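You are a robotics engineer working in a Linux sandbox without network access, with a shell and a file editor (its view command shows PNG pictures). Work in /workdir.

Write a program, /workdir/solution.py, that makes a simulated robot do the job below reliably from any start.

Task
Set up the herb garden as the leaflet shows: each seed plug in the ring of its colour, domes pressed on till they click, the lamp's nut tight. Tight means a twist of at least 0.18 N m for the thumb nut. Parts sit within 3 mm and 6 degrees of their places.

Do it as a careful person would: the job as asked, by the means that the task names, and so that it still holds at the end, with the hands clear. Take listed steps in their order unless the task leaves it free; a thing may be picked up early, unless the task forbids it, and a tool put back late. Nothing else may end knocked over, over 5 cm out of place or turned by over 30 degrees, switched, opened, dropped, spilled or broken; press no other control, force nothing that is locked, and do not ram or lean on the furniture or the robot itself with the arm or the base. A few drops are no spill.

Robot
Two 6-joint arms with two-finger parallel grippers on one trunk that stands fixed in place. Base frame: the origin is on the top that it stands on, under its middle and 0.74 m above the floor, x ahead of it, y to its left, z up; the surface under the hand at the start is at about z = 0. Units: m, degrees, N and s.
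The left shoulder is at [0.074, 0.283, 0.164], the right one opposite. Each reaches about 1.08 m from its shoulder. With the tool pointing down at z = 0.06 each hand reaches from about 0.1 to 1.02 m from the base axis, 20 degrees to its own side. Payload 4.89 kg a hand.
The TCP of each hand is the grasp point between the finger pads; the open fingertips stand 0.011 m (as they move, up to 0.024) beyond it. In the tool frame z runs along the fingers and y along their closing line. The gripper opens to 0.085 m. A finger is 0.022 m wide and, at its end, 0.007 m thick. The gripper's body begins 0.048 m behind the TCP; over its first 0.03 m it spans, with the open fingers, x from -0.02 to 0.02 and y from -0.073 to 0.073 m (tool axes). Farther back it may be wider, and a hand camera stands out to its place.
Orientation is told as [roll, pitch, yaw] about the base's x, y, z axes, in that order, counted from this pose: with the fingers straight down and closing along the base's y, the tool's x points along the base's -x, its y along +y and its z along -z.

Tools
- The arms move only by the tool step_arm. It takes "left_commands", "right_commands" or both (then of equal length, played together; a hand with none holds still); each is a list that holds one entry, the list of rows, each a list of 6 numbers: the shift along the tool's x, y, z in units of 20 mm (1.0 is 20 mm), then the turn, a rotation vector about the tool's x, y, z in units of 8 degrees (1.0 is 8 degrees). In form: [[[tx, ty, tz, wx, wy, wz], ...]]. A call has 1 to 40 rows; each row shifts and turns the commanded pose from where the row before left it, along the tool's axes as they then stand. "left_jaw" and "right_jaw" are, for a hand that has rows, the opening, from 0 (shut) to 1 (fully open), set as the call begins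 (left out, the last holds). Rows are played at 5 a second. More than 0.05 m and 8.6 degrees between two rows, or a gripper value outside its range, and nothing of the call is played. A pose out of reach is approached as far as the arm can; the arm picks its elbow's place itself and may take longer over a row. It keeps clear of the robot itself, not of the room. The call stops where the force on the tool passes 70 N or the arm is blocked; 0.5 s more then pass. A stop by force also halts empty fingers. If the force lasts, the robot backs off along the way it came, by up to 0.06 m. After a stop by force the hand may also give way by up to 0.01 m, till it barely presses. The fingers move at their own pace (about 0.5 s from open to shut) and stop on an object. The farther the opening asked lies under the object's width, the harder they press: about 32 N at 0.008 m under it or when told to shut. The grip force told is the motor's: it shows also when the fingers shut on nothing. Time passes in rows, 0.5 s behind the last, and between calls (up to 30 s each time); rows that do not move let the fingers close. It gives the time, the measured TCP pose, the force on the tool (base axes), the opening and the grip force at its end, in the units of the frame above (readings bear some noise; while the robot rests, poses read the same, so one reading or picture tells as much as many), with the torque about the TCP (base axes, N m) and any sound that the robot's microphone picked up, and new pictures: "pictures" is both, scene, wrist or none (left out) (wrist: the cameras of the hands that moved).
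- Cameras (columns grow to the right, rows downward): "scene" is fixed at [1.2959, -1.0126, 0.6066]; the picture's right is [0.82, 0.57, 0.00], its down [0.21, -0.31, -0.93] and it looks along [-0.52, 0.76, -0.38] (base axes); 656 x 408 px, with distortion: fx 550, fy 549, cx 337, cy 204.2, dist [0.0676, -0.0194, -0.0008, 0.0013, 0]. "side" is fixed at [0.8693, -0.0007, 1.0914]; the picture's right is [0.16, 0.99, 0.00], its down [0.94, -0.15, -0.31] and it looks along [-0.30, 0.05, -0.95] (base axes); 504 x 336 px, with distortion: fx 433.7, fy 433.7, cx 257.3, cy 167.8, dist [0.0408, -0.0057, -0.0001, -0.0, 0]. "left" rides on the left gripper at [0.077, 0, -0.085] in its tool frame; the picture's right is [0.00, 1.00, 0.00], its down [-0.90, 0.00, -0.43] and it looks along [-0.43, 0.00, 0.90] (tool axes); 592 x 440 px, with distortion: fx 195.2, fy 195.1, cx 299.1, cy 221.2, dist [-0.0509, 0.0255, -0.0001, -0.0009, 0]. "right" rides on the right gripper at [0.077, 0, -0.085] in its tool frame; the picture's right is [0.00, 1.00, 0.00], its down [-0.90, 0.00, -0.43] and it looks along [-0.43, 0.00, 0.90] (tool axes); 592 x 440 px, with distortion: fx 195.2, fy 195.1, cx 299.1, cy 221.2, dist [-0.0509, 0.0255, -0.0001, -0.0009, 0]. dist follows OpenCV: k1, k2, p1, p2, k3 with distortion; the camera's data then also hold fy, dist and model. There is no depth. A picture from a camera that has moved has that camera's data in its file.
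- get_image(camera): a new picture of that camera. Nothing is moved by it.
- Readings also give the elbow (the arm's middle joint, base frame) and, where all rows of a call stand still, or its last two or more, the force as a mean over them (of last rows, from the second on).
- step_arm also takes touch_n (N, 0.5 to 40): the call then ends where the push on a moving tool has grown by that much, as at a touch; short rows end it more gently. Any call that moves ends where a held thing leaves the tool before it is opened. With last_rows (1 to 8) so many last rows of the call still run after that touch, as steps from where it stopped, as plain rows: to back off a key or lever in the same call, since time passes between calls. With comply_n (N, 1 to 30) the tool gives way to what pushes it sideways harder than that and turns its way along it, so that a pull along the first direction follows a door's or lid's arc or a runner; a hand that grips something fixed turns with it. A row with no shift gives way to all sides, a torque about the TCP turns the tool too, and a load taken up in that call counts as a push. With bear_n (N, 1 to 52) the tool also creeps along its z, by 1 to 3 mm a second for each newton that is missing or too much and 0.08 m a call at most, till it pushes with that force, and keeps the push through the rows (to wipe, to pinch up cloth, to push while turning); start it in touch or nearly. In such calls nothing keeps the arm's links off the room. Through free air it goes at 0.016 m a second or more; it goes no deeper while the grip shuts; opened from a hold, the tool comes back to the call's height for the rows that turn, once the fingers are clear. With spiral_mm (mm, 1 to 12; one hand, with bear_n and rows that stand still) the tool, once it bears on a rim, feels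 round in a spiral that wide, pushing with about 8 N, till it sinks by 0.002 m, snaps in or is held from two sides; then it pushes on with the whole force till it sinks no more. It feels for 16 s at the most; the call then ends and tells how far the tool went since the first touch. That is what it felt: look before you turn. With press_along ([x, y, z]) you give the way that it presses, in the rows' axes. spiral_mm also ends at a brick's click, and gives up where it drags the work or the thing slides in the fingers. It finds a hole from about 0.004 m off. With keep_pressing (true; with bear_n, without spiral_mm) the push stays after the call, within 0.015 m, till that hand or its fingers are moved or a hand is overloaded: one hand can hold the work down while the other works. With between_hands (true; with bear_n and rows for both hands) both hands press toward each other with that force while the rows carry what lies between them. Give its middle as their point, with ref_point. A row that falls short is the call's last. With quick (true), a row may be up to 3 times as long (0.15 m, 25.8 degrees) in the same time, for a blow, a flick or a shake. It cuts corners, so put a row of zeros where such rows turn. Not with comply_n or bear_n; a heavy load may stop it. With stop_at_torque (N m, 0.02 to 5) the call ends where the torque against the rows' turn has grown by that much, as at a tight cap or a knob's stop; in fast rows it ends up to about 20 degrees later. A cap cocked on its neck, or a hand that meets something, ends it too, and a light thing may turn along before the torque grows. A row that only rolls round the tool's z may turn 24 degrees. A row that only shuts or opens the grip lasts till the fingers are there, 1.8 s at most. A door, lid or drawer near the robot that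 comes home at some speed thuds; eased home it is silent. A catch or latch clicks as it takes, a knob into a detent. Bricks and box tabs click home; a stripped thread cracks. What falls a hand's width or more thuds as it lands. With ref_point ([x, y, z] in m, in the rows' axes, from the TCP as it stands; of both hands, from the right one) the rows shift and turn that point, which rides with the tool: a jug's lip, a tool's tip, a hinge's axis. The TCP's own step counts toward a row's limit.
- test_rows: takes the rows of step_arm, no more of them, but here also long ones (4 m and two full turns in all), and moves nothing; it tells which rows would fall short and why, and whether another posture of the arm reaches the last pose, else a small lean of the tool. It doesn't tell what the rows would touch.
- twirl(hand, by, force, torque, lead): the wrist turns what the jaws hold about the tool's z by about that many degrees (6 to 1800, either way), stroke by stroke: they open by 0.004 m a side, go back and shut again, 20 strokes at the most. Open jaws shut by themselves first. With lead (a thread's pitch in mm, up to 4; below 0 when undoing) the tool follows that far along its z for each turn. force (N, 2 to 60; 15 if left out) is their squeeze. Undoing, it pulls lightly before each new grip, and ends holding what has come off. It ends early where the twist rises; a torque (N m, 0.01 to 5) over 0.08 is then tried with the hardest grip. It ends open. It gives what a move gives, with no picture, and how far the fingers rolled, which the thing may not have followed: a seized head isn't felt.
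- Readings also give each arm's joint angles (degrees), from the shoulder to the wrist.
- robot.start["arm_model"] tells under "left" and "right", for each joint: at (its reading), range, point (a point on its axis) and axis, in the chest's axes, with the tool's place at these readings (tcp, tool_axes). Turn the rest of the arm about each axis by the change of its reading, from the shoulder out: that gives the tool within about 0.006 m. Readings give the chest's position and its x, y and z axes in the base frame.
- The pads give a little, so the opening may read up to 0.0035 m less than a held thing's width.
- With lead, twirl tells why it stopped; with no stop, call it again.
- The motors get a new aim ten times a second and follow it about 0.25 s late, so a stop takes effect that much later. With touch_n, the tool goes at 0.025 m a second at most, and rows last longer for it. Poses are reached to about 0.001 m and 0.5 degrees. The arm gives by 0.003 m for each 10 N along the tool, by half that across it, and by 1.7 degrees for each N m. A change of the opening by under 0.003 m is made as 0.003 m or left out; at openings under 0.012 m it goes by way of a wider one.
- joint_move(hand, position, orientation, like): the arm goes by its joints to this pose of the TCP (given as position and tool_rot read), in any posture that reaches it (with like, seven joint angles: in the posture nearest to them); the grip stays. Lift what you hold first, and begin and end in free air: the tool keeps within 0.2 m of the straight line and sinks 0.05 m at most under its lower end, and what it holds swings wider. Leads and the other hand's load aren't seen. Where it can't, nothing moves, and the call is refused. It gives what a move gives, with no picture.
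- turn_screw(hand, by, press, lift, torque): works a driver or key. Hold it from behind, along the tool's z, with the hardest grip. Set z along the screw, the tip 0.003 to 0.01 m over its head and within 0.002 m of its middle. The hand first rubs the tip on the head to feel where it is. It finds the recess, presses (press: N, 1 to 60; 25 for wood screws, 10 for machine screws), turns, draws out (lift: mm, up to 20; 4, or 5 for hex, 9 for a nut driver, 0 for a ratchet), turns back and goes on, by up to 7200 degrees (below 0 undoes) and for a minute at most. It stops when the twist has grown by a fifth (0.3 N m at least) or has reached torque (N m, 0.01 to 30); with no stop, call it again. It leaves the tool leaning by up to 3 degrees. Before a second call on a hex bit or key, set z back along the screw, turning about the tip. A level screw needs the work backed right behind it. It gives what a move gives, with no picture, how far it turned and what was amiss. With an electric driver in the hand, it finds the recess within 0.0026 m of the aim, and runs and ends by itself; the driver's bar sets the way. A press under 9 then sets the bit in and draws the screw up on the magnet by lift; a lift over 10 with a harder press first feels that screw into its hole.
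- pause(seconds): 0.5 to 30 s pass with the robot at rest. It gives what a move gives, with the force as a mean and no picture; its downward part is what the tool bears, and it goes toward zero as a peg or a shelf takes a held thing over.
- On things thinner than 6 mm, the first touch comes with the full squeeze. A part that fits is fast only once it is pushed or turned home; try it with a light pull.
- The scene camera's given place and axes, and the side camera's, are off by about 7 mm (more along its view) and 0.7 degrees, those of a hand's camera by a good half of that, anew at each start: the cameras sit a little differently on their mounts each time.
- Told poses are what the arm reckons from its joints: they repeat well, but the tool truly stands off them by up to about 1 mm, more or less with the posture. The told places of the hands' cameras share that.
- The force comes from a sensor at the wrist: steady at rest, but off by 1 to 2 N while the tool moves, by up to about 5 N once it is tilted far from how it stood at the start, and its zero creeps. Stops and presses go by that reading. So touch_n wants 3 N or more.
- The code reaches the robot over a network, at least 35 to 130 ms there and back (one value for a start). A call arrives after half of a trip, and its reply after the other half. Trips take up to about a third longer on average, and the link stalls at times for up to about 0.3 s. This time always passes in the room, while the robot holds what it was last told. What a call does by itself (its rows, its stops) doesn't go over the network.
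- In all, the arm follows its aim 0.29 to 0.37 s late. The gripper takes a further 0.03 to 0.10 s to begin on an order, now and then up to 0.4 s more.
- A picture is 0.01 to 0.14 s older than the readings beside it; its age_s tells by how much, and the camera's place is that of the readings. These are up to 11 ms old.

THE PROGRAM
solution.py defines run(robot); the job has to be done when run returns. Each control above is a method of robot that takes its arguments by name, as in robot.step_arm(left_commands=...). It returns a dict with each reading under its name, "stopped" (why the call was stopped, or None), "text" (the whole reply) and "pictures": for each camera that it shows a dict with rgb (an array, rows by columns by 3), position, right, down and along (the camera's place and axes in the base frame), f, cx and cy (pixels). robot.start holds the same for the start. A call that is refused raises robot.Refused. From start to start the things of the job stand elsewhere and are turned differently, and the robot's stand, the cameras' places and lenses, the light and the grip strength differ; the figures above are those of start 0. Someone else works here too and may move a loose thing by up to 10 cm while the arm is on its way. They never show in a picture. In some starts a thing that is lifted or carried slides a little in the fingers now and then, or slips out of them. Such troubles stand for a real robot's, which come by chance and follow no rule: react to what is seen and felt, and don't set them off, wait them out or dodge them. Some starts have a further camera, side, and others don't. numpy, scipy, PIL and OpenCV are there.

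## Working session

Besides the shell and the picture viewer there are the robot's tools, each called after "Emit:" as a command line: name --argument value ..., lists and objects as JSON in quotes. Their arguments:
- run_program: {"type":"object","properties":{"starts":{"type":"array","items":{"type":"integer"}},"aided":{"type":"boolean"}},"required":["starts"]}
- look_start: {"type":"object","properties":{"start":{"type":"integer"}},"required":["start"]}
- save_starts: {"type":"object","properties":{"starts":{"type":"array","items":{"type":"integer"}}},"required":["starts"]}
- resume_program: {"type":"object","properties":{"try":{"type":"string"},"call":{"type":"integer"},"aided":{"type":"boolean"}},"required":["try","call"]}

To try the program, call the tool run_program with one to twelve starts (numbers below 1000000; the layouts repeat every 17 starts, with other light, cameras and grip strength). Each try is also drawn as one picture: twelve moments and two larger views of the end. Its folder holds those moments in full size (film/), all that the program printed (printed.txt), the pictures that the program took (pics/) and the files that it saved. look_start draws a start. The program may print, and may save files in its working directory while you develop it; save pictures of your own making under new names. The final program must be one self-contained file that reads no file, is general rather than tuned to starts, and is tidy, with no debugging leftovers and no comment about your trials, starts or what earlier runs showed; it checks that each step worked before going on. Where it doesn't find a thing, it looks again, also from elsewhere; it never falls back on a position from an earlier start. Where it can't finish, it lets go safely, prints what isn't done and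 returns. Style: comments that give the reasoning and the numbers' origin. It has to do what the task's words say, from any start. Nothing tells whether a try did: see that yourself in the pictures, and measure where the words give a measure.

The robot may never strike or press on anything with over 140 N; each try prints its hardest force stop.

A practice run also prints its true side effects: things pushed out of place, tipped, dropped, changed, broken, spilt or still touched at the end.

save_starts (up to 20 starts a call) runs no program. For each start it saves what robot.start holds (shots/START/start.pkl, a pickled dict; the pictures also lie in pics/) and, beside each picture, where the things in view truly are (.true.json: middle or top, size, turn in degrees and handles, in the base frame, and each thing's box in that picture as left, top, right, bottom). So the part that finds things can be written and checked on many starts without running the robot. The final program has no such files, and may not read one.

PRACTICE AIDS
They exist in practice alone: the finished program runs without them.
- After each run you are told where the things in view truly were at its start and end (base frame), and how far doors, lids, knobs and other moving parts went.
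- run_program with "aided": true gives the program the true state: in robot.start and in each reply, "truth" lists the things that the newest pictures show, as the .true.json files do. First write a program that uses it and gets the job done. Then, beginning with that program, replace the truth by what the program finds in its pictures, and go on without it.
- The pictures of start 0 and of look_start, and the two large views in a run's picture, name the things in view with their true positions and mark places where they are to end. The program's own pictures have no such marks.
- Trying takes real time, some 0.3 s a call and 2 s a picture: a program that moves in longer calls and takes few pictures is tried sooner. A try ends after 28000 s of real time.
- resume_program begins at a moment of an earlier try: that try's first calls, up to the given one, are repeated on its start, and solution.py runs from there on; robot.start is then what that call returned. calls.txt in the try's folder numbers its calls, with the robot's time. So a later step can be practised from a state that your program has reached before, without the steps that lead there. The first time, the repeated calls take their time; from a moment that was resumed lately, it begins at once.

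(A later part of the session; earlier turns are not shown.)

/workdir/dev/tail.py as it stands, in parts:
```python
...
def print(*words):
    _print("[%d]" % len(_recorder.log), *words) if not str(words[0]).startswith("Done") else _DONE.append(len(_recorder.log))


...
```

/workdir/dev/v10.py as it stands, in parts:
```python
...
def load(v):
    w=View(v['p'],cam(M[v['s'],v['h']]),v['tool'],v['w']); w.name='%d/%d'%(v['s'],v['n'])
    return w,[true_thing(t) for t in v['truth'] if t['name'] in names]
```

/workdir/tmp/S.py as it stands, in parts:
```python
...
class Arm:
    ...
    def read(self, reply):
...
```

```bash
cd /workdir; cat src/3_arm.py; sed -n 286,396p src/5_task.py
```

```text
# -------------------------------------------------------------------- arms

class Mishap(Exception):
    """Something did not go as it should; the step may be tried again."""


DOWN = frame(axes=np.diag([-1.0, 1.0, -1.0]))   # the tool at orientation [0, 0, 0]
JOINTS = [0, 1, 3, 4, 5, 6]                     # the third of the seven told angles is no joint
CAMERA_OFFSET = 0.077                           # along the tool's x


def pointing_down(place, yaw=0.0):
    return frame(place) @ turn(Z, yaw) @ DOWN


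def line(start, goal, roll=0.0, pace=0.028):
    """Poses for rows along a straight line, eased at both ends.

    `roll` is the part of the turn that the last joint makes, which decides the
    way round. Easing peaks at 1.5 times the mean, and a row may hold 0.05 m and 8.6 degrees.
    """
    rest = turn_of(relative(start, goal @ turn(Z, -roll)))
    shift = goal[:3, 3] - start[:3, 3]
    count = int(max(np.linalg.norm(shift) / pace, np.linalg.norm(rest + roll * Z) / 5.4)) + 2
    evenly = np.arange(1, count + 1) / count
    return [shifted(start @ turn(rest, share) @ turn(Z, share * roll), share * shift)
            for share in evenly ** 2 * (3 - 2 * evenly)]


class Arm:
    """One arm: its readings, its kinematics, what it holds, and its plain moves."""

    def __init__(self, robot, side):
        start, model = robot.start, robot.start["arm_model"][side]
        chest = frame(start["chest position"], np.transpose(start["chest axes"]))
        self.robot, self.side = robot, side
        self.zero, self.limits = np.array(model["at"])[JOINTS], np.array(model["range"])[JOINTS]
        self.limits[2, 1] -= 5      # before the elbow's limit the arm folds against itself
        self.pivots = carry(chest, np.array(model["point"])[JOINTS])
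        self.axes = np.array(model["axis"])[JOINTS] @ chest[:3, :3].T
        self.home = chest @ frame(model["tcp"], np.transpose(model["tool_axes"]))
        self.roll_sign = np.sign(self.axes[5] @ self.home[:3, 2])
        self.outward = np.sign(self.pivots[0, 1]) * Y
        self.load = None        # the thing in the fingers
        self.grasp = None       # its pose in the tool's frame
        self.asked = 0.085      # the opening that the jaws were last told
        self.clicked = False
        self.read(start)
        self.unloaded = self.force[2]   # what the sensor reads in free air
        self.parking = self.tool
        self.camera = Camera(start["pictures"][side], self.tool)

    def read(self, reply):
        roll_pitch_yaw = Rotation.from_euler("xyz", reply[f"{self.side}_tool_rot"], degrees=True)
        self.tool = frame(reply[f"{self.side}_position"], roll_pitch_yaw.as_matrix()) @ DOWN
        self.aim = self.tool
        self.opening = reply[f"{self.side}_width"]
        self.force = np.array(reply[f"{self.side}_ft_force"])
        self.stopped = reply.get("stopped")
        self.clicked |= any(line.startswith("heard") and ("snap" in line or "click" in line)
                            for line in reply.get("text", "").splitlines())
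        if self.load:
            self.load.pose = self.tool @ self.grasp

    def forward(self, joints):
        """The tool's pose at these joint angles, and each joint's pivot and axis."""
        motion, pivots, axes = np.eye(4), [], []
        for pivot, axis, change in zip(self.pivots, self.axes, np.radians(joints - self.zero)):
            pivots.append(carry(motion, pivot))
            axes.append(motion[:3, :3] @ axis)
            motion = motion @ twist(np.r_[0, 0, 0, axis * change], pivot)
        return motion @ self.home, np.array(pivots), np.array(axes)

    def solve(self, tool):
        """The joint angles for this pose in the arm's usual posture, or None if it has none."""
        joints, change = self.zero.copy(), relative(self.home, tool)
        joints[5] += self.roll_sign * np.degrees(np.arctan2(change[1, 0] - change[0, 1],
                                                            change[0, 0] + change[1, 1]))
        for _ in range(20):
            reached, pivots, axes = self.forward(joints)
            error = np.r_[tool[:3, 3] - reached[:3, 3],
                          np.radians(turn_of(tool @ np.linalg.inv(reached)))]
            if abs(error).max() < 1e-4:
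                joints[5] = (joints[5] + 180) % 360 - 180
                inside = (joints > self.limits[:, 0] + 3) & (joints < self.limits[:, 1] - 3)
                return joints if inside.all() else None
            rates = np.c_[np.cross(axes, reached[:3, 3] - pivots), axes].T
            step = np.linalg.solve(rates.T @ rates + 1e-4 * np.eye(6), rates.T @ error)
            joints += np.degrees(step / max(1, abs(step).max() / 0.5))
        return None

    def wrist(self, tool):
        """The last joint's angle in this pose; mid-range if the pose is at the edge of reach."""
        joints = self.solve(tool)
        return 0.0 if joints is None else joints[5]

    def skeleton(self, joints):
        """The arm as a chain of balls, from the shoulder to the gripper's body: centres and radii.

        The upper arm stands beside the base, on its inner side, and the housing of
        the shoulder farther still. That swings forward when the arm swings out, so
        the arc along which it has come must be free as well.
        """
        tool, pivots, axes = self.forward(joints)
        elbow = pivots[2] + axes[1] * ((pivots[1] - pivots[2]) @ axes[1])
        housing = pivots[1] + 0.05 * unit(pivots[1] - pivots[0])
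        arc = [pivots[0] + carry(turn(Z, -self.outward[1] * swing), housing - pivots[0])
               for swing in range(6, 50, 6)]
        # The wrist turns three right angles, and at each a housing sticks out backward.
        wrist = [pivots[3], pivots[4], pivots[4] + axes[4] * ((pivots[5] - pivots[4]) @ axes[4]),
                 carry(tool, -0.15 * Z)]
        caps = [corner + 0.02 * unit(corner - after) for corner, after in itertools.pairwise(wrist)]
        corners = [housing, pivots[1], elbow, pivots[2], *wrist]
        links = [np.linspace(a, b, 2 + int(np.linalg.norm(b - a) / 0.02))
                 for a, b in itertools.pairwise(corners)]
        centres = np.vstack([arc, *links, caps])
        # The tubes are 104 mm thick at most, the housings of shoulder and elbow 140 mm.
        stout = np.arange(len(centres)) < len(arc) + len(links[0])
        stout |= np.linalg.norm(centres - elbow, axis=1) < 0.14
        return centres, np.where(stout, 0.07, 0.052)

    def play(self, poses, opening=None, **options):
        """One call of step_arm through these poses. Raises if the load is gone afterwards."""
        steps = [relative(a, b) for a, b in itertools.pairwise([self.aim, *poses])]
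        rows = [np.r_[step[:3, 3] / 0.02, turn_of(step) / 8].tolist() for step in steps]
        options[f"{self.side}_commands"] = [rows]
        if opening is not None:
            self.asked = float(np.clip(opening, 0, 0.085))
            options[f"{self.side}_jaw"] = self.asked / 0.085
        self.read(self.robot.step_arm(**options))
        if not self.stopped:
            # Rows go on from the last aim, which the arm reaches in steps of 1 mm and 0.5 degrees.
            off = relative(self.tool, poses[-1])
            shift, spin = off[:3, 3].clip(-0.55 * MM, 0.55 * MM), turn_of(off).clip(-0.3, 0.3)
            self.aim = self.tool @ twist(np.r_[shift, np.radians(spin)], np.zeros(3))
        if self.load and self.empty:
            raise Mishap(f"the {self.load.kind.name} is not in the fingers")

    @property
    def empty(self):
        return self.opening < self.asked + 2 * MM

    @property
    def yaw(self):
        return heading(self.tool @ DOWN)

    @property
    def tips_below(self):
        """How far under the TCP the lower corner of the fingertips is; they are 22 mm wide."""
        return 11 * MM * abs(self.tool[2, 0]) - fingertip(self.opening) * self.tool[2, 2]

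    def wait(self, rows=2, **options):
        self.play([self.aim] * rows, **options)

    def follow(self, poses, opening=None):
        """Go through these poses in free air."""
        for first in range(0, len(poses), 40):
            self.play(poses[first:first + 40], opening)
            if self.stopped and "left the tool" in self.stopped:
                # The fingers get time to shut. If they still hold the load, it was only a jolt.
                self.wait()
                rest = poses[first:]
                distances = [np.linalg.norm(relative(self.tool, pose) - np.eye(4)) for pose in rest]
                nearest = int(np.argmin(distances))
                return self.follow(line(self.tool, rest[nearest]) + rest[nearest + 1:], opening)
            if self.stopped:
                raise Mishap(f"the {self.side} arm was stopped: {self.stopped}")
        if np.linalg.norm(self.force) > 18:     # well over the sensor's 5 N and any load's weight
            raise Mishap(f"the {self.side} hand has met something")
        self.unloaded = self.force[2]

    def settle(self, goal):
        """Go a short way to this pose, and again if a push before has left the aim elsewhere."""
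        for _ in range(3):
            off = relative(self.aim, goal)
            if abs(off[:3, 3]).max() < 0.15 * MM and abs(turn_of(off)).max() < 0.1:
                return
            self.follow(line(self.aim, goal, pace=0.012) + [goal])

    def rise(self, height):
        self.follow(line(self.aim, shifted(self.aim, height * Z), pace=0.02))

    def draw_out(self, height):
        """Lift the TCP to this height; False if the load is wedged. The garden weighs some 12 N."""
        for _ in range(4):
            goal = shifted(self.aim, (height - self.aim[2, 3]) * Z)
            self.play(line(self.aim, goal, pace=0.005), touch_n=7)
            if not self.stopped:
                return True
            # The end of a push reads like the start of a pull, but only a pull lasts.
            self.wait()
            if self.force[2] - self.unloaded < -4:
                break
        return False

    def lower(self, depth):
        """Go straight down till something is touched; rows of 2.5 mm end it gently."""
        count = min(40, int(depth / 0.0025) + 1)
        self.play([shifted(self.aim, -Z * depth * (row + 1) / count) for row in range(count)],
                  touch_n=4)

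    def sink(self, lowest, force):
        """Go down till the load rests on something; False if nothing bears it above that height."""
        for _ in range(15):
            if self.tool[2, 3] < lowest + MM:
                break
            self.lower(self.aim[2, 3] - lowest)
            if not self.stopped:
                break
            # A scrape along a guide ends the feeling move too, but gives way to a steady push.
            touched = self.tool[2, 3]
            self.press(force)
            if touched - self.tool[2, 3] < 1.2 * MM and self.force[2] - self.unloaded > force / 2:
                return True
        return False

    def press(self, force):
        self.wait(3, bear_n=float(np.clip(force + self.unloaded, 1, 52)),
                  press_along=(-Z @ self.tool[:3, :3]).tolist())

    def let_go(self, opening):
        self.load = None
        self.wait(3, opening=opening)

    def look(self):
        picture = self.robot.get_image(camera=self.side)["pictures"][self.side]
        return View(picture, self.camera, self.tool, self.opening, self.load)
        turns = [frame(middle) @ turn(Z, spin) @ frame(-middle) for spin in range(-30, 31, 6)]
        for looker, yaw in itertools.product((arm, self.partner(arm)), (0, 80, -80)):
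            view = self.look_from(looker, camera_over(pointing_down((*middle[:2], 0.3), yaw)))
            guesses = [[Thing(thing.kind, motion @ thing.pose) for thing in garden]
                       for motion in turns]
            matches = Plan(view, garden[0].top, []).match(guesses, 0.12)
            (_, shift), guess = max(zip(matches, guesses), key=lambda pair: pair[0][0])
            for thing in guess:
                thing.pose = shifted(thing.pose, shift)
            if fit(guess, [view], others, spread(15, 0, 0, 6), (10, 6, 4, 2, 2)) > 0.5:
                moved = abs(guess[0].points - garden[0].points).max() > 3 * MM
                for thing, fitted in zip(garden, guess):
                    thing.pose = fitted.pose
                return moved
        raise Mishap("the tank is not to be seen")

    # ---- handling parts

    def seat(self, kind, support, offset, views=()):
        """The pose of a part in its seat; with views, the support is measured in them first."""
        # The deck has to match the tank's turn to half a degree, so that is kept as measured.
        measured = support if kind is DECK else Thing(kind.socket or support.kind, support.pose)
        if views:
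            # A socket shows too little of itself to tell its turn by.
            doubt = spread(2, 0, 0, 0) if kind.socket else spread(2, 0, support.kind.wobble, 1)
            # Socket and post stand far from the tank's middle, so they may be farther off.
            reaches = (8, 5, 3, 2) if POST in (kind, support.kind) else (3, 2, 2)
            fit([measured], views, self.others(support), doubt, reaches, about=support.pose)
        place = carry(measured.pose, MM * np.array(offset))
        return frame(place) @ turn(Z, heading(self.built["tank"].pose))

    def measure(self, part, views):
        """Fit a loose part to close views. If it stands on tray or table, its height is known."""
        others = self.others(part)
        sure = fit([part], views, others, spread(3, 3, 1.5, 2))
        # Only the thin stud tells the post's ends apart. It is a fifth of the outline's score.
        if part.kind is POST:
            about = Thing(POST, part.pose @ frame(POST_LENGTH * MM * Z) @ turn(X, 180))
            if fit([about], views, others, spread(3, 3, 1.5, 2)) > sure + 0.12:
                part.pose, part.missed = about.pose, ()
                raise Mishap("the post lies the other way round")
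        if len(views) == 1 or part.tilt > 5:
            return sure
        # A dome's outline is its widest ring, which stands 6 mm higher when it is upside down.
        if part.kind is DOME and abs(part.foot - TRAY - 6.5 * MM) < 3 * MM:
            part.pose = upright(part.pose, TRAY + part.top - part.foot) @ turn(X, 180)
            raise Mishap("the dome lies upside down")
        for floor in (TRAY, 0):
            if abs(part.foot - floor) < 2.5 * MM:
                level = Thing(part.kind, upright(part.pose, floor))
                if fit([level], views, others, spread(3, 0, 0, 2), (4, 2, 2)) > sure - 0.2:
                    part.pose = level.pose
                break
        return sure

    def pick(self, kind, seat):
        """Take up a part of this kind in a way in which it can be set into the seat."""
        self.look_around(self.find(kind)[0].middle)     # what is missing may stand beside it
        parts = self.find(kind)
        in_the_way = [part for part in parts if gap(part, Thing(kind, seat)) < 0]
        options = [(*self.room(arm, part).best_grasp(part, seat), part)
                   for part in in_the_way or parts for arm in (self.right, self.left)]
        ranked = sorted(options, key=lambda option: option[0])
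        _, grasp, part = next((option for option in ranked if self.can_get_to(*option[1:])),
                              (None, None, ranked[0][2]))
        if grasp is None or len(part.missed) >= 2:
            if (self.make_room() or self.set_aside(part, seat) or self.clear_round(part, seat)
                    or grasp is None):
                raise Mishap(f"the {kind.name} could not be taken as it lay")
        # How a dropped post slopes and rolls is hard to see, and the socket forgives 2 degrees.
        if kind is POST and kind in self.taken_from and not self.on_bare_tray(part):
            if self.set_aside(part, seat):
                return self.pick(kind, seat)
        self.take(part, grasp)
        # The pads' give makes the opening read up to 3.5 mm too small.
        if not -4.5 * MM < grasp.arm.opening - grasp.width < 3.5 * MM:
            raise Mishap(f"the {kind.name} sits askew in the fingers")
        return grasp.arm

    def on_bare_tray(self, part):
        """Whether it lies where the deck lay: only there is the tray known to be bare and flat."""
        footprint = carry(relative(self.clearing, part.pose), part.kind.points)[:, :2]
        return (abs(footprint) < DECK.points.max(0)[:2] + 0.01).all()

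    def can_get_to(self, grasp, part):
        """Whether there is such a grasp, and a free way to it: the parked arm may stand over it."""
        if grasp is None:
            return False
        try:
            self.room(grasp.arm).route(part.pose @ grasp.hold, grasp.width + SPARE)
        except Mishap:
            return False
        return True

    def set_aside(self, part, seat):
        """Lay a part on the bare tray, turned so that it can be taken well; tell if it was done."""
        kind, rooms = part.kind, [self.room(arm, part) for arm in (self.right, self.left)]
        for along in (0.03, -0.06, 0.09, 0) if "deck" in self.built else ():
            place = carry(self.clearing, along * X)[:2]
            ways = [way for way in ways_to_lie(kind, kind.rests[:2], place, TRAY)
                    if self.on_bare_tray(way)
                    and all(gap(way, thing) > 0.015 for thing in self.others(part))]
            costs = [min(room.best_grasp(way, seat)[0] for room in rooms) for way in ways]
            for (cost, way), room in itertools.product(
                    sorted(zip(costs, ways), key=lambda pair: pair[0]), rooms):
                grasp = room.best_grasp(part, way.pose, any_holds)[1] if np.isfinite(cost) else None
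                if self.can_get_to(grasp, part):
                    self.take(part, grasp)
                    _, spin = room.best_seat(kind, grasp.hold, way.pose, grasp.width + SPARE,
                                             grasp.arm.tool)
                    self.put_down(grasp.arm, way.pose @ turn(Z, spin))
```

```bash
cd /workdir; cat > dev/endstat2.py <<'E'
import pickle,glob,numpy as np,sys
pat=sys.argv[1] if len(sys.argv)>1 else '02[0-8]'
out={}
for f in sorted(glob.glob('/workdir/runs/%s_*/record.pkl'%pat)):
    try:
        p=open(f.replace('record.pkl','printed.txt')).read()
        if 'is set up' not in p: continue
        st,log=pickle.load(open(f,'rb'))
    except Exception as e: continue
    for e in log[::-1]:
        T=e[2].get('truth') or []
        t={x['name']:x for x in T}
        if all(k in t for k in('herb tank','lamp post','grow lamp','thumb nut','planting deck')):
            if abs(t['thumb nut']['centre'][2]-.246)>.0015: break
            a=np.radians(t['herb tank']['yaw']);R=np.array([[np.cos(a),-np.sin(a)],[np.sin(a),np.cos(a)]])
            for x in T:
                p=(np.array(x['centre'][:2])-t['herb tank']['centre'][:2])*1000@R+(0,11.25)
                k=x['name'].split()[-1]
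                if k in('basket','plug','dome'):
                    i=int(round(p[0]/80)); out.setdefault((k,i),[]).append(np.r_[p-(80*i,6),x['tilt']])
            break
np.set_printoptions(suppress=True,precision=2,linewidth=150)
for k in sorted(out):
    r=np.array(out[k]);d=np.hypot(r[:,0],r[:,1]);print(k,len(r),r.mean(0),r.std(0),'largest',np.sort(d)[-4:],'tilt max',r[:,2].max())
E
python3 dev/endstat2.py
for r in 023_start1017 027_start1051 028_start1056; do echo == $r; grep -v '^Done' runs/$r/printed.txt | grep -iv '^\s' | tail -8 | cut -c1-200; done
```

```text
('basket', -1) 65 [ 0.14 -0.67  0.  ] [1.09 1.06 0.  ] largest [2.29 2.35 2.71 2.79] tilt max 0.0
('basket', 0) 68 [-1.02 26.59  0.  ] [  5.61 126.48   0.  ] largest [  2.75 615.86 615.86 615.86] tilt max 0.0
('basket', 1) 65 [ 0.07 -0.43  0.  ] [1.14 1.05 0.  ] largest [2.75 2.82 2.89 2.93] tilt max 0.0
('basket', 6) 1 [-36.62 470.     0.  ] [0. 0. 0.] largest [471.42] tilt max 0.0
('dome', -1) 65 [ 0.14 -0.67  0.  ] [1.09 1.06 0.  ] largest [2.29 2.35 2.71 2.79] tilt max 0.0
('dome', 0) 65 [ 0.14 -0.58  0.  ] [1.18 0.87 0.  ] largest [2.34 2.35 2.63 2.75] tilt max 0.0
('dome', 1) 65 [ 0.07 -0.43  0.  ] [1.14 1.05 0.  ] largest [2.75 2.82 2.89 2.93] tilt max 0.0
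('plug', -1) 65 [ 0.18 -0.62  0.  ] [1.28 1.19 0.  ] largest [3.17 3.17 3.17 3.24] tilt max 0.0
('plug', 0) 65 [ 0.19 -0.56  0.  ] [1.36 0.92 0.  ] largest [2.73 2.74 2.75 2.8 ] tilt max 0.0
('plug', 1) 65 [ 0.07 -0.43  0.  ] [1.27 1.17 0.  ] largest [2.75 2.75 2.82 2.92] tilt max 0.0
== 023_start1017
[74] The green basket has to be tried again: the basket was not where it had been seen.
[83] test drop of the basket 0.05 -25
[86] The green basket has to be tried again: the basket is not in the fingers.
[202] test drop of the dome 0.06 30
[205] The green dome has to be tried again: the dome is not in the fingers.
[346] The herb garden is set up.
[346] calls 346 cpu 120 wall 1132
[346] steps ended at [66, 107, 123, 142, 160, 176, 192, 229, 248, 268, 290, 309, 332]
== 027_start1051
[55] test drop of the deck -0.75 0 [ 0.474 -0.127  0.11 ]
[58] The deck has to be tried again: the deck is not in the fingers.
[255] test drop of the post 0.08 0 [0.536 0.296 0.103]
[256]    # 256 ['heard: thud']
[258] The post has to be tried again: the post is not in the fingers.
[376] The herb garden is set up.
[376] calls 376 cpu 105 wall 1273
[376] steps ended at [83, 102, 119, 135, 153, 169, 186, 206, 226, 245, 302, 320, 362]
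== 028_start1056
[292] The herb garden is set up.
[292] calls 292 cpu 95 wall 1439
[292] steps ended at [54, 70, 86, 104, 122, 139, 155, 178, 201, 223, 249, 268, 291]
```

```bash
cd /workdir; cat src/2_vision.py; cat build.sh; ls src
```

```text
# ------------------------------------------------------------------ vision

def ramp(values, start, end):
    return np.clip((values - start) / (end - start), 0, 1)


def colour_maps(rgb):
    """How much each pixel looks like each of the kit's colours, from 0 to 1.

    The table's wood fills much of every picture, so it serves as the white
    balance and the light meter. After that white plastic is neutral, and hue is
    told by u = log(green / red) and v = log(blue / green): wood (-0.16, -0.27),
    tank (0.25, -0.2), green (0.4, -0.75), purple (-0.3, 0.45), dome on wood (0.03, -0.13).
    """
    pixels = cv2.GaussianBlur(rgb.astype(np.float32), (0, 0), 0.7) + 4
    # Red is the first to run out of range in glare. On wood and orange alike u is 0.6 v.
    r, g, b = cv2.split(pixels)
    pixels[..., 0] += ramp(r, 240, 255) * (g * (g / b) ** 0.6 - r).clip(0)
    r, g, b = pixels[::3, ::3].reshape(-1, 3).T
    wood = (abs(np.log(g / r) + 0.17) < 0.12) & (abs(np.log(b / g) + 0.28) < 0.11) & (g > 70)
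    usual = np.array([1.17, 1.0, 0.76])
    level = np.median(np.c_[r, g, b][wood], axis=0) if wood.mean() > 0.02 else 170 * usual
    r, g, b = cv2.split(pixels * (usual / level).astype(np.float32))
    u, v = np.log(g / r), np.log(b / g)
    green = ramp(u - v, 0.5, 0.85) * ramp(u, 0.0, 0.15)
    tank = ramp(u, 0.04, 0.15) * (1 - ramp(u - v, 0.7, 1.0))
    top, low = np.maximum(np.maximum(r, g), b), np.minimum(np.minimum(r, g), b)
    plain = ramp(u - v, 0.35, 0.2) * ramp(v - u, 0.3, 0.15) * ramp(g, 0.5, 0.8)
    return {
        "green": green,
        "tank": tank,
        "purple": ramp(v - u, 0.1, 0.45),
        # Wood grows redder in the shade; orange is redder still at any brightness.
        "orange": ramp(0.44 * g - u - v, 0.98, 1.2) * ramp(u, -0.15, -0.25) * ramp(g, 0.25, 0.35),
        "white": ramp(v, -0.17, -0.06) * plain,
        "paper": ramp(v, -0.24, -0.16) * ramp(u, -0.14, -0.08) * plain,
        # Shadow on wood keeps the wood's hue; black plastic is neutral.
        "dark": ramp(top + 1.5 * (top - low), 0.95, 0.7) * (1 - tank * ramp(g, 0.15, 0.3))
        * np.maximum(ramp(v, -0.32, -0.2), ramp(g, 0.22, 0.15)),
        "shade": ramp(g, 0.55, 0.15),
        "metal": ramp(v, -0.26, -0.15) * ramp(u, 0.15, 0.05),
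        "clear": ramp(u, -0.12, -0.02) * ramp(u, 0.25, 0.15) * ramp(g, 0.4, 0.7),
    }


def sample(image, pixels):
    pixels = pixels.astype(np.float32)
    return cv2.remap(image, pixels[..., 0], pixels[..., 1], cv2.INTER_LINEAR)


class Camera:
    """How a hand camera sits on its tool: as told at the start, and as calibrated."""

    def __init__(self, picture, tool):
        axes = Rotation.from_matrix(np.c_[picture["right"], picture["down"], picture["along"]])
        self.told = self.mount = relative(tool, frame(picture["position"], axes.as_matrix()))


class View:
    """One picture of a hand camera, with the hand and its load as they stood in it."""

    def __init__(self, picture, camera, tool, opening, load=None):
        self.picture, self.camera, self.f = picture, camera, picture["f"]
        self.hand, self.load = hand(tool, opening), load and replace(load)
        self.size = np.array(picture["rgb"].shape[1::-1])
        self.lab = cv2.cvtColor(picture["rgb"].astype(np.float32) / 255, cv2.COLOR_RGB2Lab)
        self.maps = colour_maps(picture["rgb"])

    @property
    def pose(self):
        return self.hand.pose @ self.camera.mount

    @property
    def eye(self):
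        return self.pose[:3, 3]

    def project(self, points):
        """Pixels of these points by OpenCV's lens model; far off for points out of sight."""
        picture, local = self.picture, (points - self.eye) @ self.pose[:3, :3]
        x, y = (local[..., i] / np.maximum(local[..., 2], 1e-4) for i in (0, 1))
        k1, k2, p1, p2, k3 = picture.get("dist", np.zeros(5))
        r2 = np.minimum(x * x + y * y, 4.5)     # the model holds only as far as the corners
        radial = 1 + r2 * (k1 + r2 * (k2 + r2 * k3))
        tilt = 2 * (p1 * y + p2 * x).clip(-0.05, 0.05)
        column = self.f * (x * (radial + tilt) + p2 * r2) + picture["cx"]
        row = picture.get("fy", self.f) * (y * (radial + tilt) + p1 * r2) + picture["cy"]
        return np.stack([column, row], axis=-1).clip(-1e4, 1e4)

    def shows(self, points, border=5):
        pixels = self.project(points)
        return ((pixels > border) & (pixels < self.size - border)).all(-1)

    def first_hit(self, points, solids, margin=0.0):
        """Along the rays through these points: the distance to the nearest solid and its colour."""
        eye = self.eye
        rays = unit(points - eye)
        nearest, colours = np.full(len(rays), np.inf), np.full(len(rays), None)
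        for solid, pose in solids:
            middle = carry(pose, solid.middle) - eye
            near = np.flatnonzero(middle @ middle - (rays @ middle).clip(0) ** 2
                                  < (solid.radius + 2 * margin) ** 2)
            normals = solid.planes[:, :3] @ pose[:3, :3].T
            outside = normals @ (eye - pose[:3, 3]) + solid.planes[:, 3] - margin
            if not len(near) or outside.max() < 0:      # the camera's own housing hides nothing
                continue
            slope = rays[near] @ normals.T
            cross = -outside / np.where(abs(slope) < 1e-9, 1e-9, slope)
            enter = np.where(slope < -1e-9, cross, 0).max(1)
            leave = np.where(slope < -1e-9, np.inf, cross).min(1)
            hit = (enter < leave) & (enter < nearest[near])
            nearest[near[hit]], colours[near[hit]] = enter[hit], solid.colour
        return nearest, colours


def silhouette(points, eye, step):
    """Points `step` radians apart round a convex body's outline, and the way out at each."""
    along = unit(points.mean(0) - eye)
    across = unit(np.cross(along, np.eye(3)[np.argmin(abs(along))]))
    depth = (points - eye) @ along
    if depth.min() < 0.005:
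        return np.empty((0, 3)), np.empty((0, 3))
    flat = (points - eye) @ np.c_[across, np.cross(along, across)] / depth[:, None]
    order = cv2.convexHull(flat.astype(np.float32) * 1000, returnPoints=False).ravel()
    corners = points[np.r_[order, order[0]]]
    way = np.r_[0, np.cumsum(np.linalg.norm(np.diff(unit(corners - eye), axis=0), axis=1))]
    count = max(12, int(way[-1] / step))
    at = np.interp((np.arange(count) + 0.5) * way[-1] / count, way, np.arange(len(way)))
    side = np.minimum(at.astype(int), len(order) - 1)
    edges = corners[side + 1] - corners[side]
    outline = corners[side] + (at - side)[:, None] * edges
    out = unit(np.cross(edges, outline - eye))
    return outline, out * np.sign(((outline - points.mean(0)) * out).sum(1))[:, None]


def contours(things, view, step):
    """For each piece that shows: it, its outline, the way out of its colour, and that colour."""
    eye = view.eye
    for thing in things:
        for piece in thing.kind.pieces:
            if not piece.drawn:
                continue
            points, colour = carry(thing.pose, piece.points), piece.colour
            if piece.facing is not None:
                facing = thing.pose[:3, :3] @ piece.facing
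                if facing @ unit(eye - points.mean(0)) < 0.12:
                    continue
                if colour == "white" and facing[2] < 0.6:   # a side takes the table's tint
                    colour = None
            outline, out = silhouette(points, eye, step)
            if len(outline):
                yield (piece, thing.pose), outline, out * piece.side, colour


def clear_contours(things, view, others, reach=2):
    """The parts of the outlines that nothing hides and that stand against another colour.

    A held part comes close to its seat, so its edges are kept beyond the search's reach (pixels).
    """
    solids = [s for thing in (*things, *others) if thing.kind is not DOME for s in thing.solids()]
    held = view.load.solids() if view.load and view.load.kind not in (DOME, things[0].kind) else []
    for (piece, pose), points, out, colour in contours(things, view, 2.5 / view.f):
        distance = np.linalg.norm(points - view.eye, axis=1)
        aside = out * (2 * distance / view.f)[:, None]
        rest = [(s, at) for s, at in solids if not (s is piece and at is pose)]
        inner, _ = view.first_hit(points - aside, rest)
        outer, behind = view.first_hit(points + aside, rest)
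        fingers, _ = view.first_hit(points, view.hand.solids(), margin=1.5 * MM)
        load, _ = view.first_hit(points, held, margin=reach * distance.mean() / view.f)
        # Rays two pixels aside meet the part's own faces a little nearer than the edge is.
        keep = np.minimum(inner, outer) > 0.975 * distance
        keep &= (np.minimum(fingers, load) > distance) & view.shows(points)
        if colour is not None and piece.side > 0:
            keep &= behind != colour
        if keep.any():
            yield points[keep], out[keep], colour


def find_edges(view, points, out, colour, reach):
    """How many pixels farther out the edge lies at each point, and how much it is to be believed.

    1 is an edge where the colour ends, 0.5 a clear one whose colour is lost to glare or shade.
    """
    size = (np.linalg.norm(points - view.eye, axis=1) / view.f)[:, None]
    start = view.project(points)
    across = view.project(points + size * out) - start
    along = view.project(points + size * np.cross(out, unit(points - view.eye))) - start
    steps = np.arange(-reach - 2, reach + 2.01, 1 / 3)
    lines = start[:, None] + steps[:, None] * across[:, None]
    profile = sum(sample(view.lab, lines + k * along[:, None]) for k in (-1, 0, 1)) / 3
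    # Colour steps are taken over 4/3 pixel, the colour on either side 2 pixels off.
    change = np.linalg.norm(profile[:, 8:-4] - profile[:, 4:-8], axis=2)
    steps = steps[6:-6]
    fitting = np.ones_like(change)
    if colour is not None:
        like = sample(view.maps[colour], lines)
        fitting = (like[:, :-12] - 0.75 * like[:, 12:]).clip(0.01)
    peaks = np.zeros(change.shape, bool)
    peaks[:, 1:-1] = (change[:, 1:-1] >= change[:, :-2]) & (change[:, 1:-1] > change[:, 2:])
    worth = peaks * np.sqrt(change) * fitting * np.exp(-0.5 * (steps / reach) ** 2)
    best = np.arange(len(points)), worth.argmax(1)
    beside = abs(steps - steps[best[1], None]) < 1.4
    weight = (change - 0.6 * change[best][:, None]).clip(0) * beside
    # Grain makes steps of up to about 3 units of Lab.
    belief = np.where(fitting[best] > 0.15, change[best] > 3, 0.5 * (change[best] > 6))
    return (weight * steps).sum(1) / (weight.sum(1) + 1e-9), belief * peaks[best]


def motion_rows(points, pull, pivot, axes):
    """Pixels that each edge point moves for each of the six amounts of twist()."""
    return np.c_[pull @ axes, np.cross(points - pivot, pull) @ axes]


def observe(things, view, others, reach):
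    """Edge points, their pixels per metre outward, their offsets, and the belief in each."""
    rows = [(np.empty((0, 3)), np.empty((0, 3)), np.empty(0), np.empty(0))]
    for points, out, colour in clear_contours(things, view, others, reach):
        pull = out * (view.f / np.linalg.norm(points - view.eye, axis=1))[:, None]
        rows.append((points, pull, *find_edges(view, points, out, colour, reach)))
    return [np.concatenate(column) for column in zip(*rows)]


def agreement(things, view, others):
    """The share of the outline that the picture bears out to a pixel; 0 if little of it shows.

    Pieces, and the sides of a piece, count by the root of their length, since it
    is the small ones (stud, socket, a bar's ends) that tell what and where a thing
    is. An edge of no known colour says less than one with a colour.
    """
    borne_out = total = 0
    for points, out, colour in clear_contours(things, view, others):
        offsets, belief = find_edges(view, points, out, colour, 2)
        weight = np.sqrt(len(points)) * (1 if colour else 0.3)
        alike = (out @ out.T > 0.9).sum(1)
        hits = belief * ramp(abs(offsets), 1.5, 0.9)
        borne_out += weight * np.average(hits, weights=alike ** -0.5)
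        total += weight
    return borne_out / max(total, 4)


def spread(shift, lift, tilt, spin):
    """How far a pose may be off: sideways and up in millimetres, tilt and spin in degrees."""
    return np.r_[MM * np.array([shift, shift, lift]), np.radians([tilt, tilt, spin])] + 1e-7


def fit(things, views, others, doubt, reaches=(6, 4, 2, 2), about=None, camera=None):
    """Move the things as one body till their outlines lie on the edges in all the views.

    `doubt` is how far off their pose may be, along and about the axes of the
    frame `about` (the base's axes at their middle if left out). With `camera`,
    its mount is solved as well. Returns the agreement in the view where it is worst.
    """
    about = frame(things[0].middle) if about is None else about
    pivot, axes = about[:3, 3], about[:3, :3]
    # Mounts are off by some 5 mm and 0.5 degrees. Blur and bevels make a thing
    # look up to a pixel fatter or thinner, which must not be taken for nearer or farther.
    mount = spread(0, 0, 0, 0) if camera is None else spread(6, 6, 0.6, 0.6)
    doubt = np.r_[doubt, mount, np.full(len(views), 0.6)]
    total = np.zeros(len(doubt))
    for reach in reaches:
        rows, offsets = [], []
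        for view, fatter in zip(views, np.eye(len(views))):
            points, pull, offset, belief = observe(things, view, others, reach)
            found = belief == 1
            rows.append(np.c_[motion_rows(points, pull, pivot, axes),
                              -motion_rows(points, pull, view.eye, view.pose[:3, :3]),
                              np.tile(fatter, (len(points), 1))][found] * doubt)
            offsets.append(offset[found])
        rows, offsets, step = np.vstack(rows), np.concatenate(offsets), np.zeros(len(doubt))
        # Neighbouring points err alike, so each counts as good to a pixel only.
        for scale in (reach, reach / 2, reach / 4, reach / 5):
            weighted = rows.T / (1 + ((offsets - rows @ step) / scale) ** 2)
            step = np.linalg.solve(weighted @ rows + np.eye(len(doubt)), weighted @ offsets - total)
        total[:12] += step[:12]
        motion = twist((step * doubt)[:6], pivot, axes)
        pivot = carry(motion, pivot)
        for thing in things:
            thing.pose = motion @ thing.pose
        if camera is not None:
            camera.mount = camera.mount @ twist((step * doubt)[6:12], np.zeros(3))
    return min(agreement(things, view, others) for view in views)


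def fit_propped(thing, views, others):
    """Fit a long part that has fallen, and may lie at any height and slope on other things."""
    return fit([thing], views, others, spread(15, 15, 10, 3), (8, 6, 4, 2, 2),
               about=frame(thing.middle, thing.pose[:3, :3]))


def in_plain_sight(thing, view, others):
    """Whether the view shows enough of the thing, from steeply enough, to judge it by."""
    points = thing.points
    solids = [s for other in (view.hand, *others) if other.kind is not DOME for s in other.solids()]
    free = view.first_hit(points, solids)[0] > np.linalg.norm(points - view.eye, axis=1) - 3 * MM
    inside = view.shows(points)
    return inside.mean() > 0.8 and (inside & free).mean() > 0.55 and angle(
        view.eye - thing.middle, Z) < 52


class Plan:
    """A picture laid flat on a level plane, where a thing that slides keeps its looks."""

    CELL = 2.5 * MM
    HALF = 0.55

    def __init__(self, view, height, others):
        self.view, self.height, self.others, self.maps = view, height, others, {}
        self.corner = view.eye[:2] - self.HALF
        steps = np.arange(0, 2 * self.HALF, self.CELL)
        x, y = np.meshgrid(self.corner[0] + steps, self.corner[1] + steps)
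        self.points = np.dstack([x, y, np.full_like(x, height)])
        self.pixels = view.project(self.points)

    def map(self, colour):
        """That colour's map, less the hand and the known things that have the same colour."""
        if colour not in self.maps:
            alike = ("white", "paper", "clear") if colour in ("white", "clear") else (colour,)
            solids = self.view.hand.solids() + [s for thing in self.others for s in thing.solids()
                                                if s[0].colour in alike]
            coarse = self.points[1::3, 1::3]
            depth, _ = self.view.first_hit(coarse.reshape(-1, 3), solids, margin=4 * MM)
            free = np.isinf(depth).reshape(coarse.shape[:2]).astype(np.float32)
            self.maps[colour] = (sample(self.view.maps[colour], self.pixels)
                                 * cv2.resize(free, self.points.shape[:2]))
        return self.maps[colour]

    def cells(self, points):
        """The cells in which these points show, and how much the plane magnifies them."""
        eye = self.view.eye
        scale = (eye[2] - self.height) / np.maximum(eye[2] - points[:, 2:], 0.02)
        return (eye[:2] + (points[:, :2] - eye[:2]) * scale - self.corner) / self.CELL, scale

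    def blobs(self, kind, count):
        """Places where there is a patch of this kind's colour and about its size."""
        patch, size = self.map(kind.colour), kind.radius / self.CELL
        shrunk = cv2.resize(patch, None, fx=0.5, fy=0.5, interpolation=cv2.INTER_AREA)
        # The surround counts so much that the edge of a wide area, such as the floor, scores 0.
        standing_out = (cv2.GaussianBlur(shrunk, (0, 0), size / 10)
                        - 1.7 * cv2.GaussianBlur(shrunk, (0, 0), size / 2))
        places = self.points[::2, ::2]
        standing_out *= within_reach(places)
        for _ in range(count):
            row, column = np.unravel_index(standing_out.argmax(), standing_out.shape)
            if standing_out[row, column] < 0.06:
                return
            yield places[row, column, :2]
            cv2.circle(standing_out, (int(column), int(row)), int(size / 2) + 1, 0, -1)

    def rays_to_rings(self, colour):
        """Rays to the middles of the patches that may be the deck's ring, which is 54 mm wide."""
        patches = cv2.connectedComponentsWithStats((self.map(colour) > 0.4).astype(np.uint8))[2]
        middles = [self.corner + self.CELL * (patch[:2] + (patch[2:4] - 1) / 2)
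                   for patch in patches if 0.03 < self.CELL * patch[2:4].max() < 0.09]
        return [unit(np.r_[middle, self.height] - self.view.eye) for middle in middles]

    def match(self, guesses, radius):
        """Slide each guess (a list of things) by up to `radius` till its colours stand out most.

        Returns (contrast, shift) for each.
        """
        band = np.clip(guesses[0][0].kind.radius / 14, 3.5 * MM, 9 * MM)
        steps = np.arange(-radius, radius + 1e-6, max(0.8 * band, radius / 14))
        shifts = np.array([(x, y) for x in steps for y in steps if np.hypot(x, y) < 1.1 * radius])
        blur, soft, results = 0.6 * band / self.CELL, {}, []
        for things in guesses:
            total, count = np.zeros(len(shifts)), 8
            step = 1.5 * band / np.linalg.norm(things[0].middle - self.view.eye)
            for _, points, out, colour in contours(things, self.view, step):
                if colour is None:
                    continue
                if colour not in soft:
                    soft[colour] = cv2.GaussianBlur(self.map(colour), (0, 0), blur)
                for sign in (1, -1):
                    cells, scale = self.cells(points - sign * band * out)
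                    total += sign * sample(soft[colour],
                                           cells + shifts[:, None] * scale / self.CELL).sum(1)
                count += len(points)
            results.append((total.max() / count, np.r_[shifts[total.argmax()], 0]))
        return results


def within_reach(places):
    """The part of the table before the robot that the hands can work on from above."""
    return (places[..., 0] > 0.1) & (places[..., 0] < 0.85) & (abs(places[..., 1]) < 0.7)


def ways_to_lie(kind, rests, place, floor):
    """The kind at this place in these rests, in steps of turn that move its ends by 2 cm."""
    step = np.clip(np.degrees(0.02 / kind.radius), 8, 30)
    for axis, tilt in rests:
        spins = [0] if kind.round and tilt % 180 == 0 else np.arange(0, 360, step)
        for spin in spins:
            thing = Thing(kind, turn(Z, spin) @ turn(axis, tilt))
            thing.pose[:3, 3] = *(place - thing.middle[:2]), floor - thing.foot
            yield thing


def search_fallen_deck(view, others):
    """Poses of a deck that lies anyhow, rings up, the surest first.

    Three rays to rings that are evenly spaced on a line fix that line. Only
    the roll about it has to be tried out.
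    """
    plan, found = Plan(view, 0.05, others), []
    for first, middle, last in itertools.product(*map(plan.rays_to_rings, RINGS)):
        near, far = np.linalg.lstsq(np.c_[first, last], 2 * middle, rcond=None)[0]
        row = far * last - near * first
        place = view.eye + middle * 2 * RING_PITCH * MM / np.linalg.norm(row)
        if angle(near * first + far * last, middle) < 2 and -0.02 < place[2] < 0.13:
            level = unit(np.cross(Z, row))
            line_of_rings = frame(place, np.c_[unit(row), level, np.cross(unit(row), level)])
            for roll in range(-60, 61, 15):
                deck = Thing(DECK, line_of_rings @ turn(X, roll) @ frame(-MM * np.array(DECK.grip)))
                found.append((fit_propped(deck, [view], others), deck))
    return [deck for sure, deck in sorted(found, key=lambda pair: -pair[0])[:3] if sure > 0.6]


def search(kind, view, others, floor, fallen=False):
    """Poses in which this kind fits the view when it lies at about that height, the surest first.

    A thing that has fallen may lie in any of its rests, and may turn up in
    several, as from afar it looks much the same either way up.
    """
    if fallen and kind is DECK and (decks := search_fallen_deck(view, others)):
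        return decks
    rests = kind.rests if fallen else kind.rests[:1]
    plan = Plan(view, next(ways_to_lie(kind, rests, np.zeros(2), floor)).middle[2], others)
    found = []
    for place in plan.blobs(kind, 4 if kind.radius > 0.1 else 8):
        guesses = list(ways_to_lie(kind, rests, place, floor))
        matches = plan.match([[thing] for thing in guesses], max(0.7 * kind.radius, 0.02))
        ranked = sorted(zip(matches, guesses), key=lambda pair: -pair[0][0])
        tried = []
        for (contrast, shift), thing in ranked:
            if contrast < max(0.2, 0.65 * ranked[0][0][0]) or len(tried) == 5:
                break
            # The next step of turn leads to the same fit; other ways round deserve their own.
            axes = (2,) if kind.round else (0, 2)
            if any(all(angle(thing.pose[:3, i], pose[:3, i]) < 50 for i in axes) for pose in tried):
                continue
            tried.append(thing.pose)
            thing.pose = shifted(thing.pose, shift)
            sure = fit([thing], [view], others, spread(20, 4, 1, 15), reaches=(8, 6, 4, 2, 2))
            if fallen and kind is POST:
                sure = fit_propped(thing, [view], others)
            if sure > 0.6 and within_reach(thing.middle) and view.shows(thing.points).mean() > 0.6:
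                found.append((sure + 0.3 * contrast, thing))
    return [thing for _, thing in sorted(found, key=lambda pair: -pair[0])]
#!/bin/bash
# usage: build.sh [final | extra dev lines]
cd /workdir; cat src/[0-9]_*.py > solution.py
if [ "$1" != final ]; then cat dev/tail.py >> solution.py; echo "$1" >> solution.py; fi
python3 -m py_compile solution.py && wc -l solution.py
1_shapes.py
2_vision.py
3_arm.py
4_plan.py
5_task.py
```

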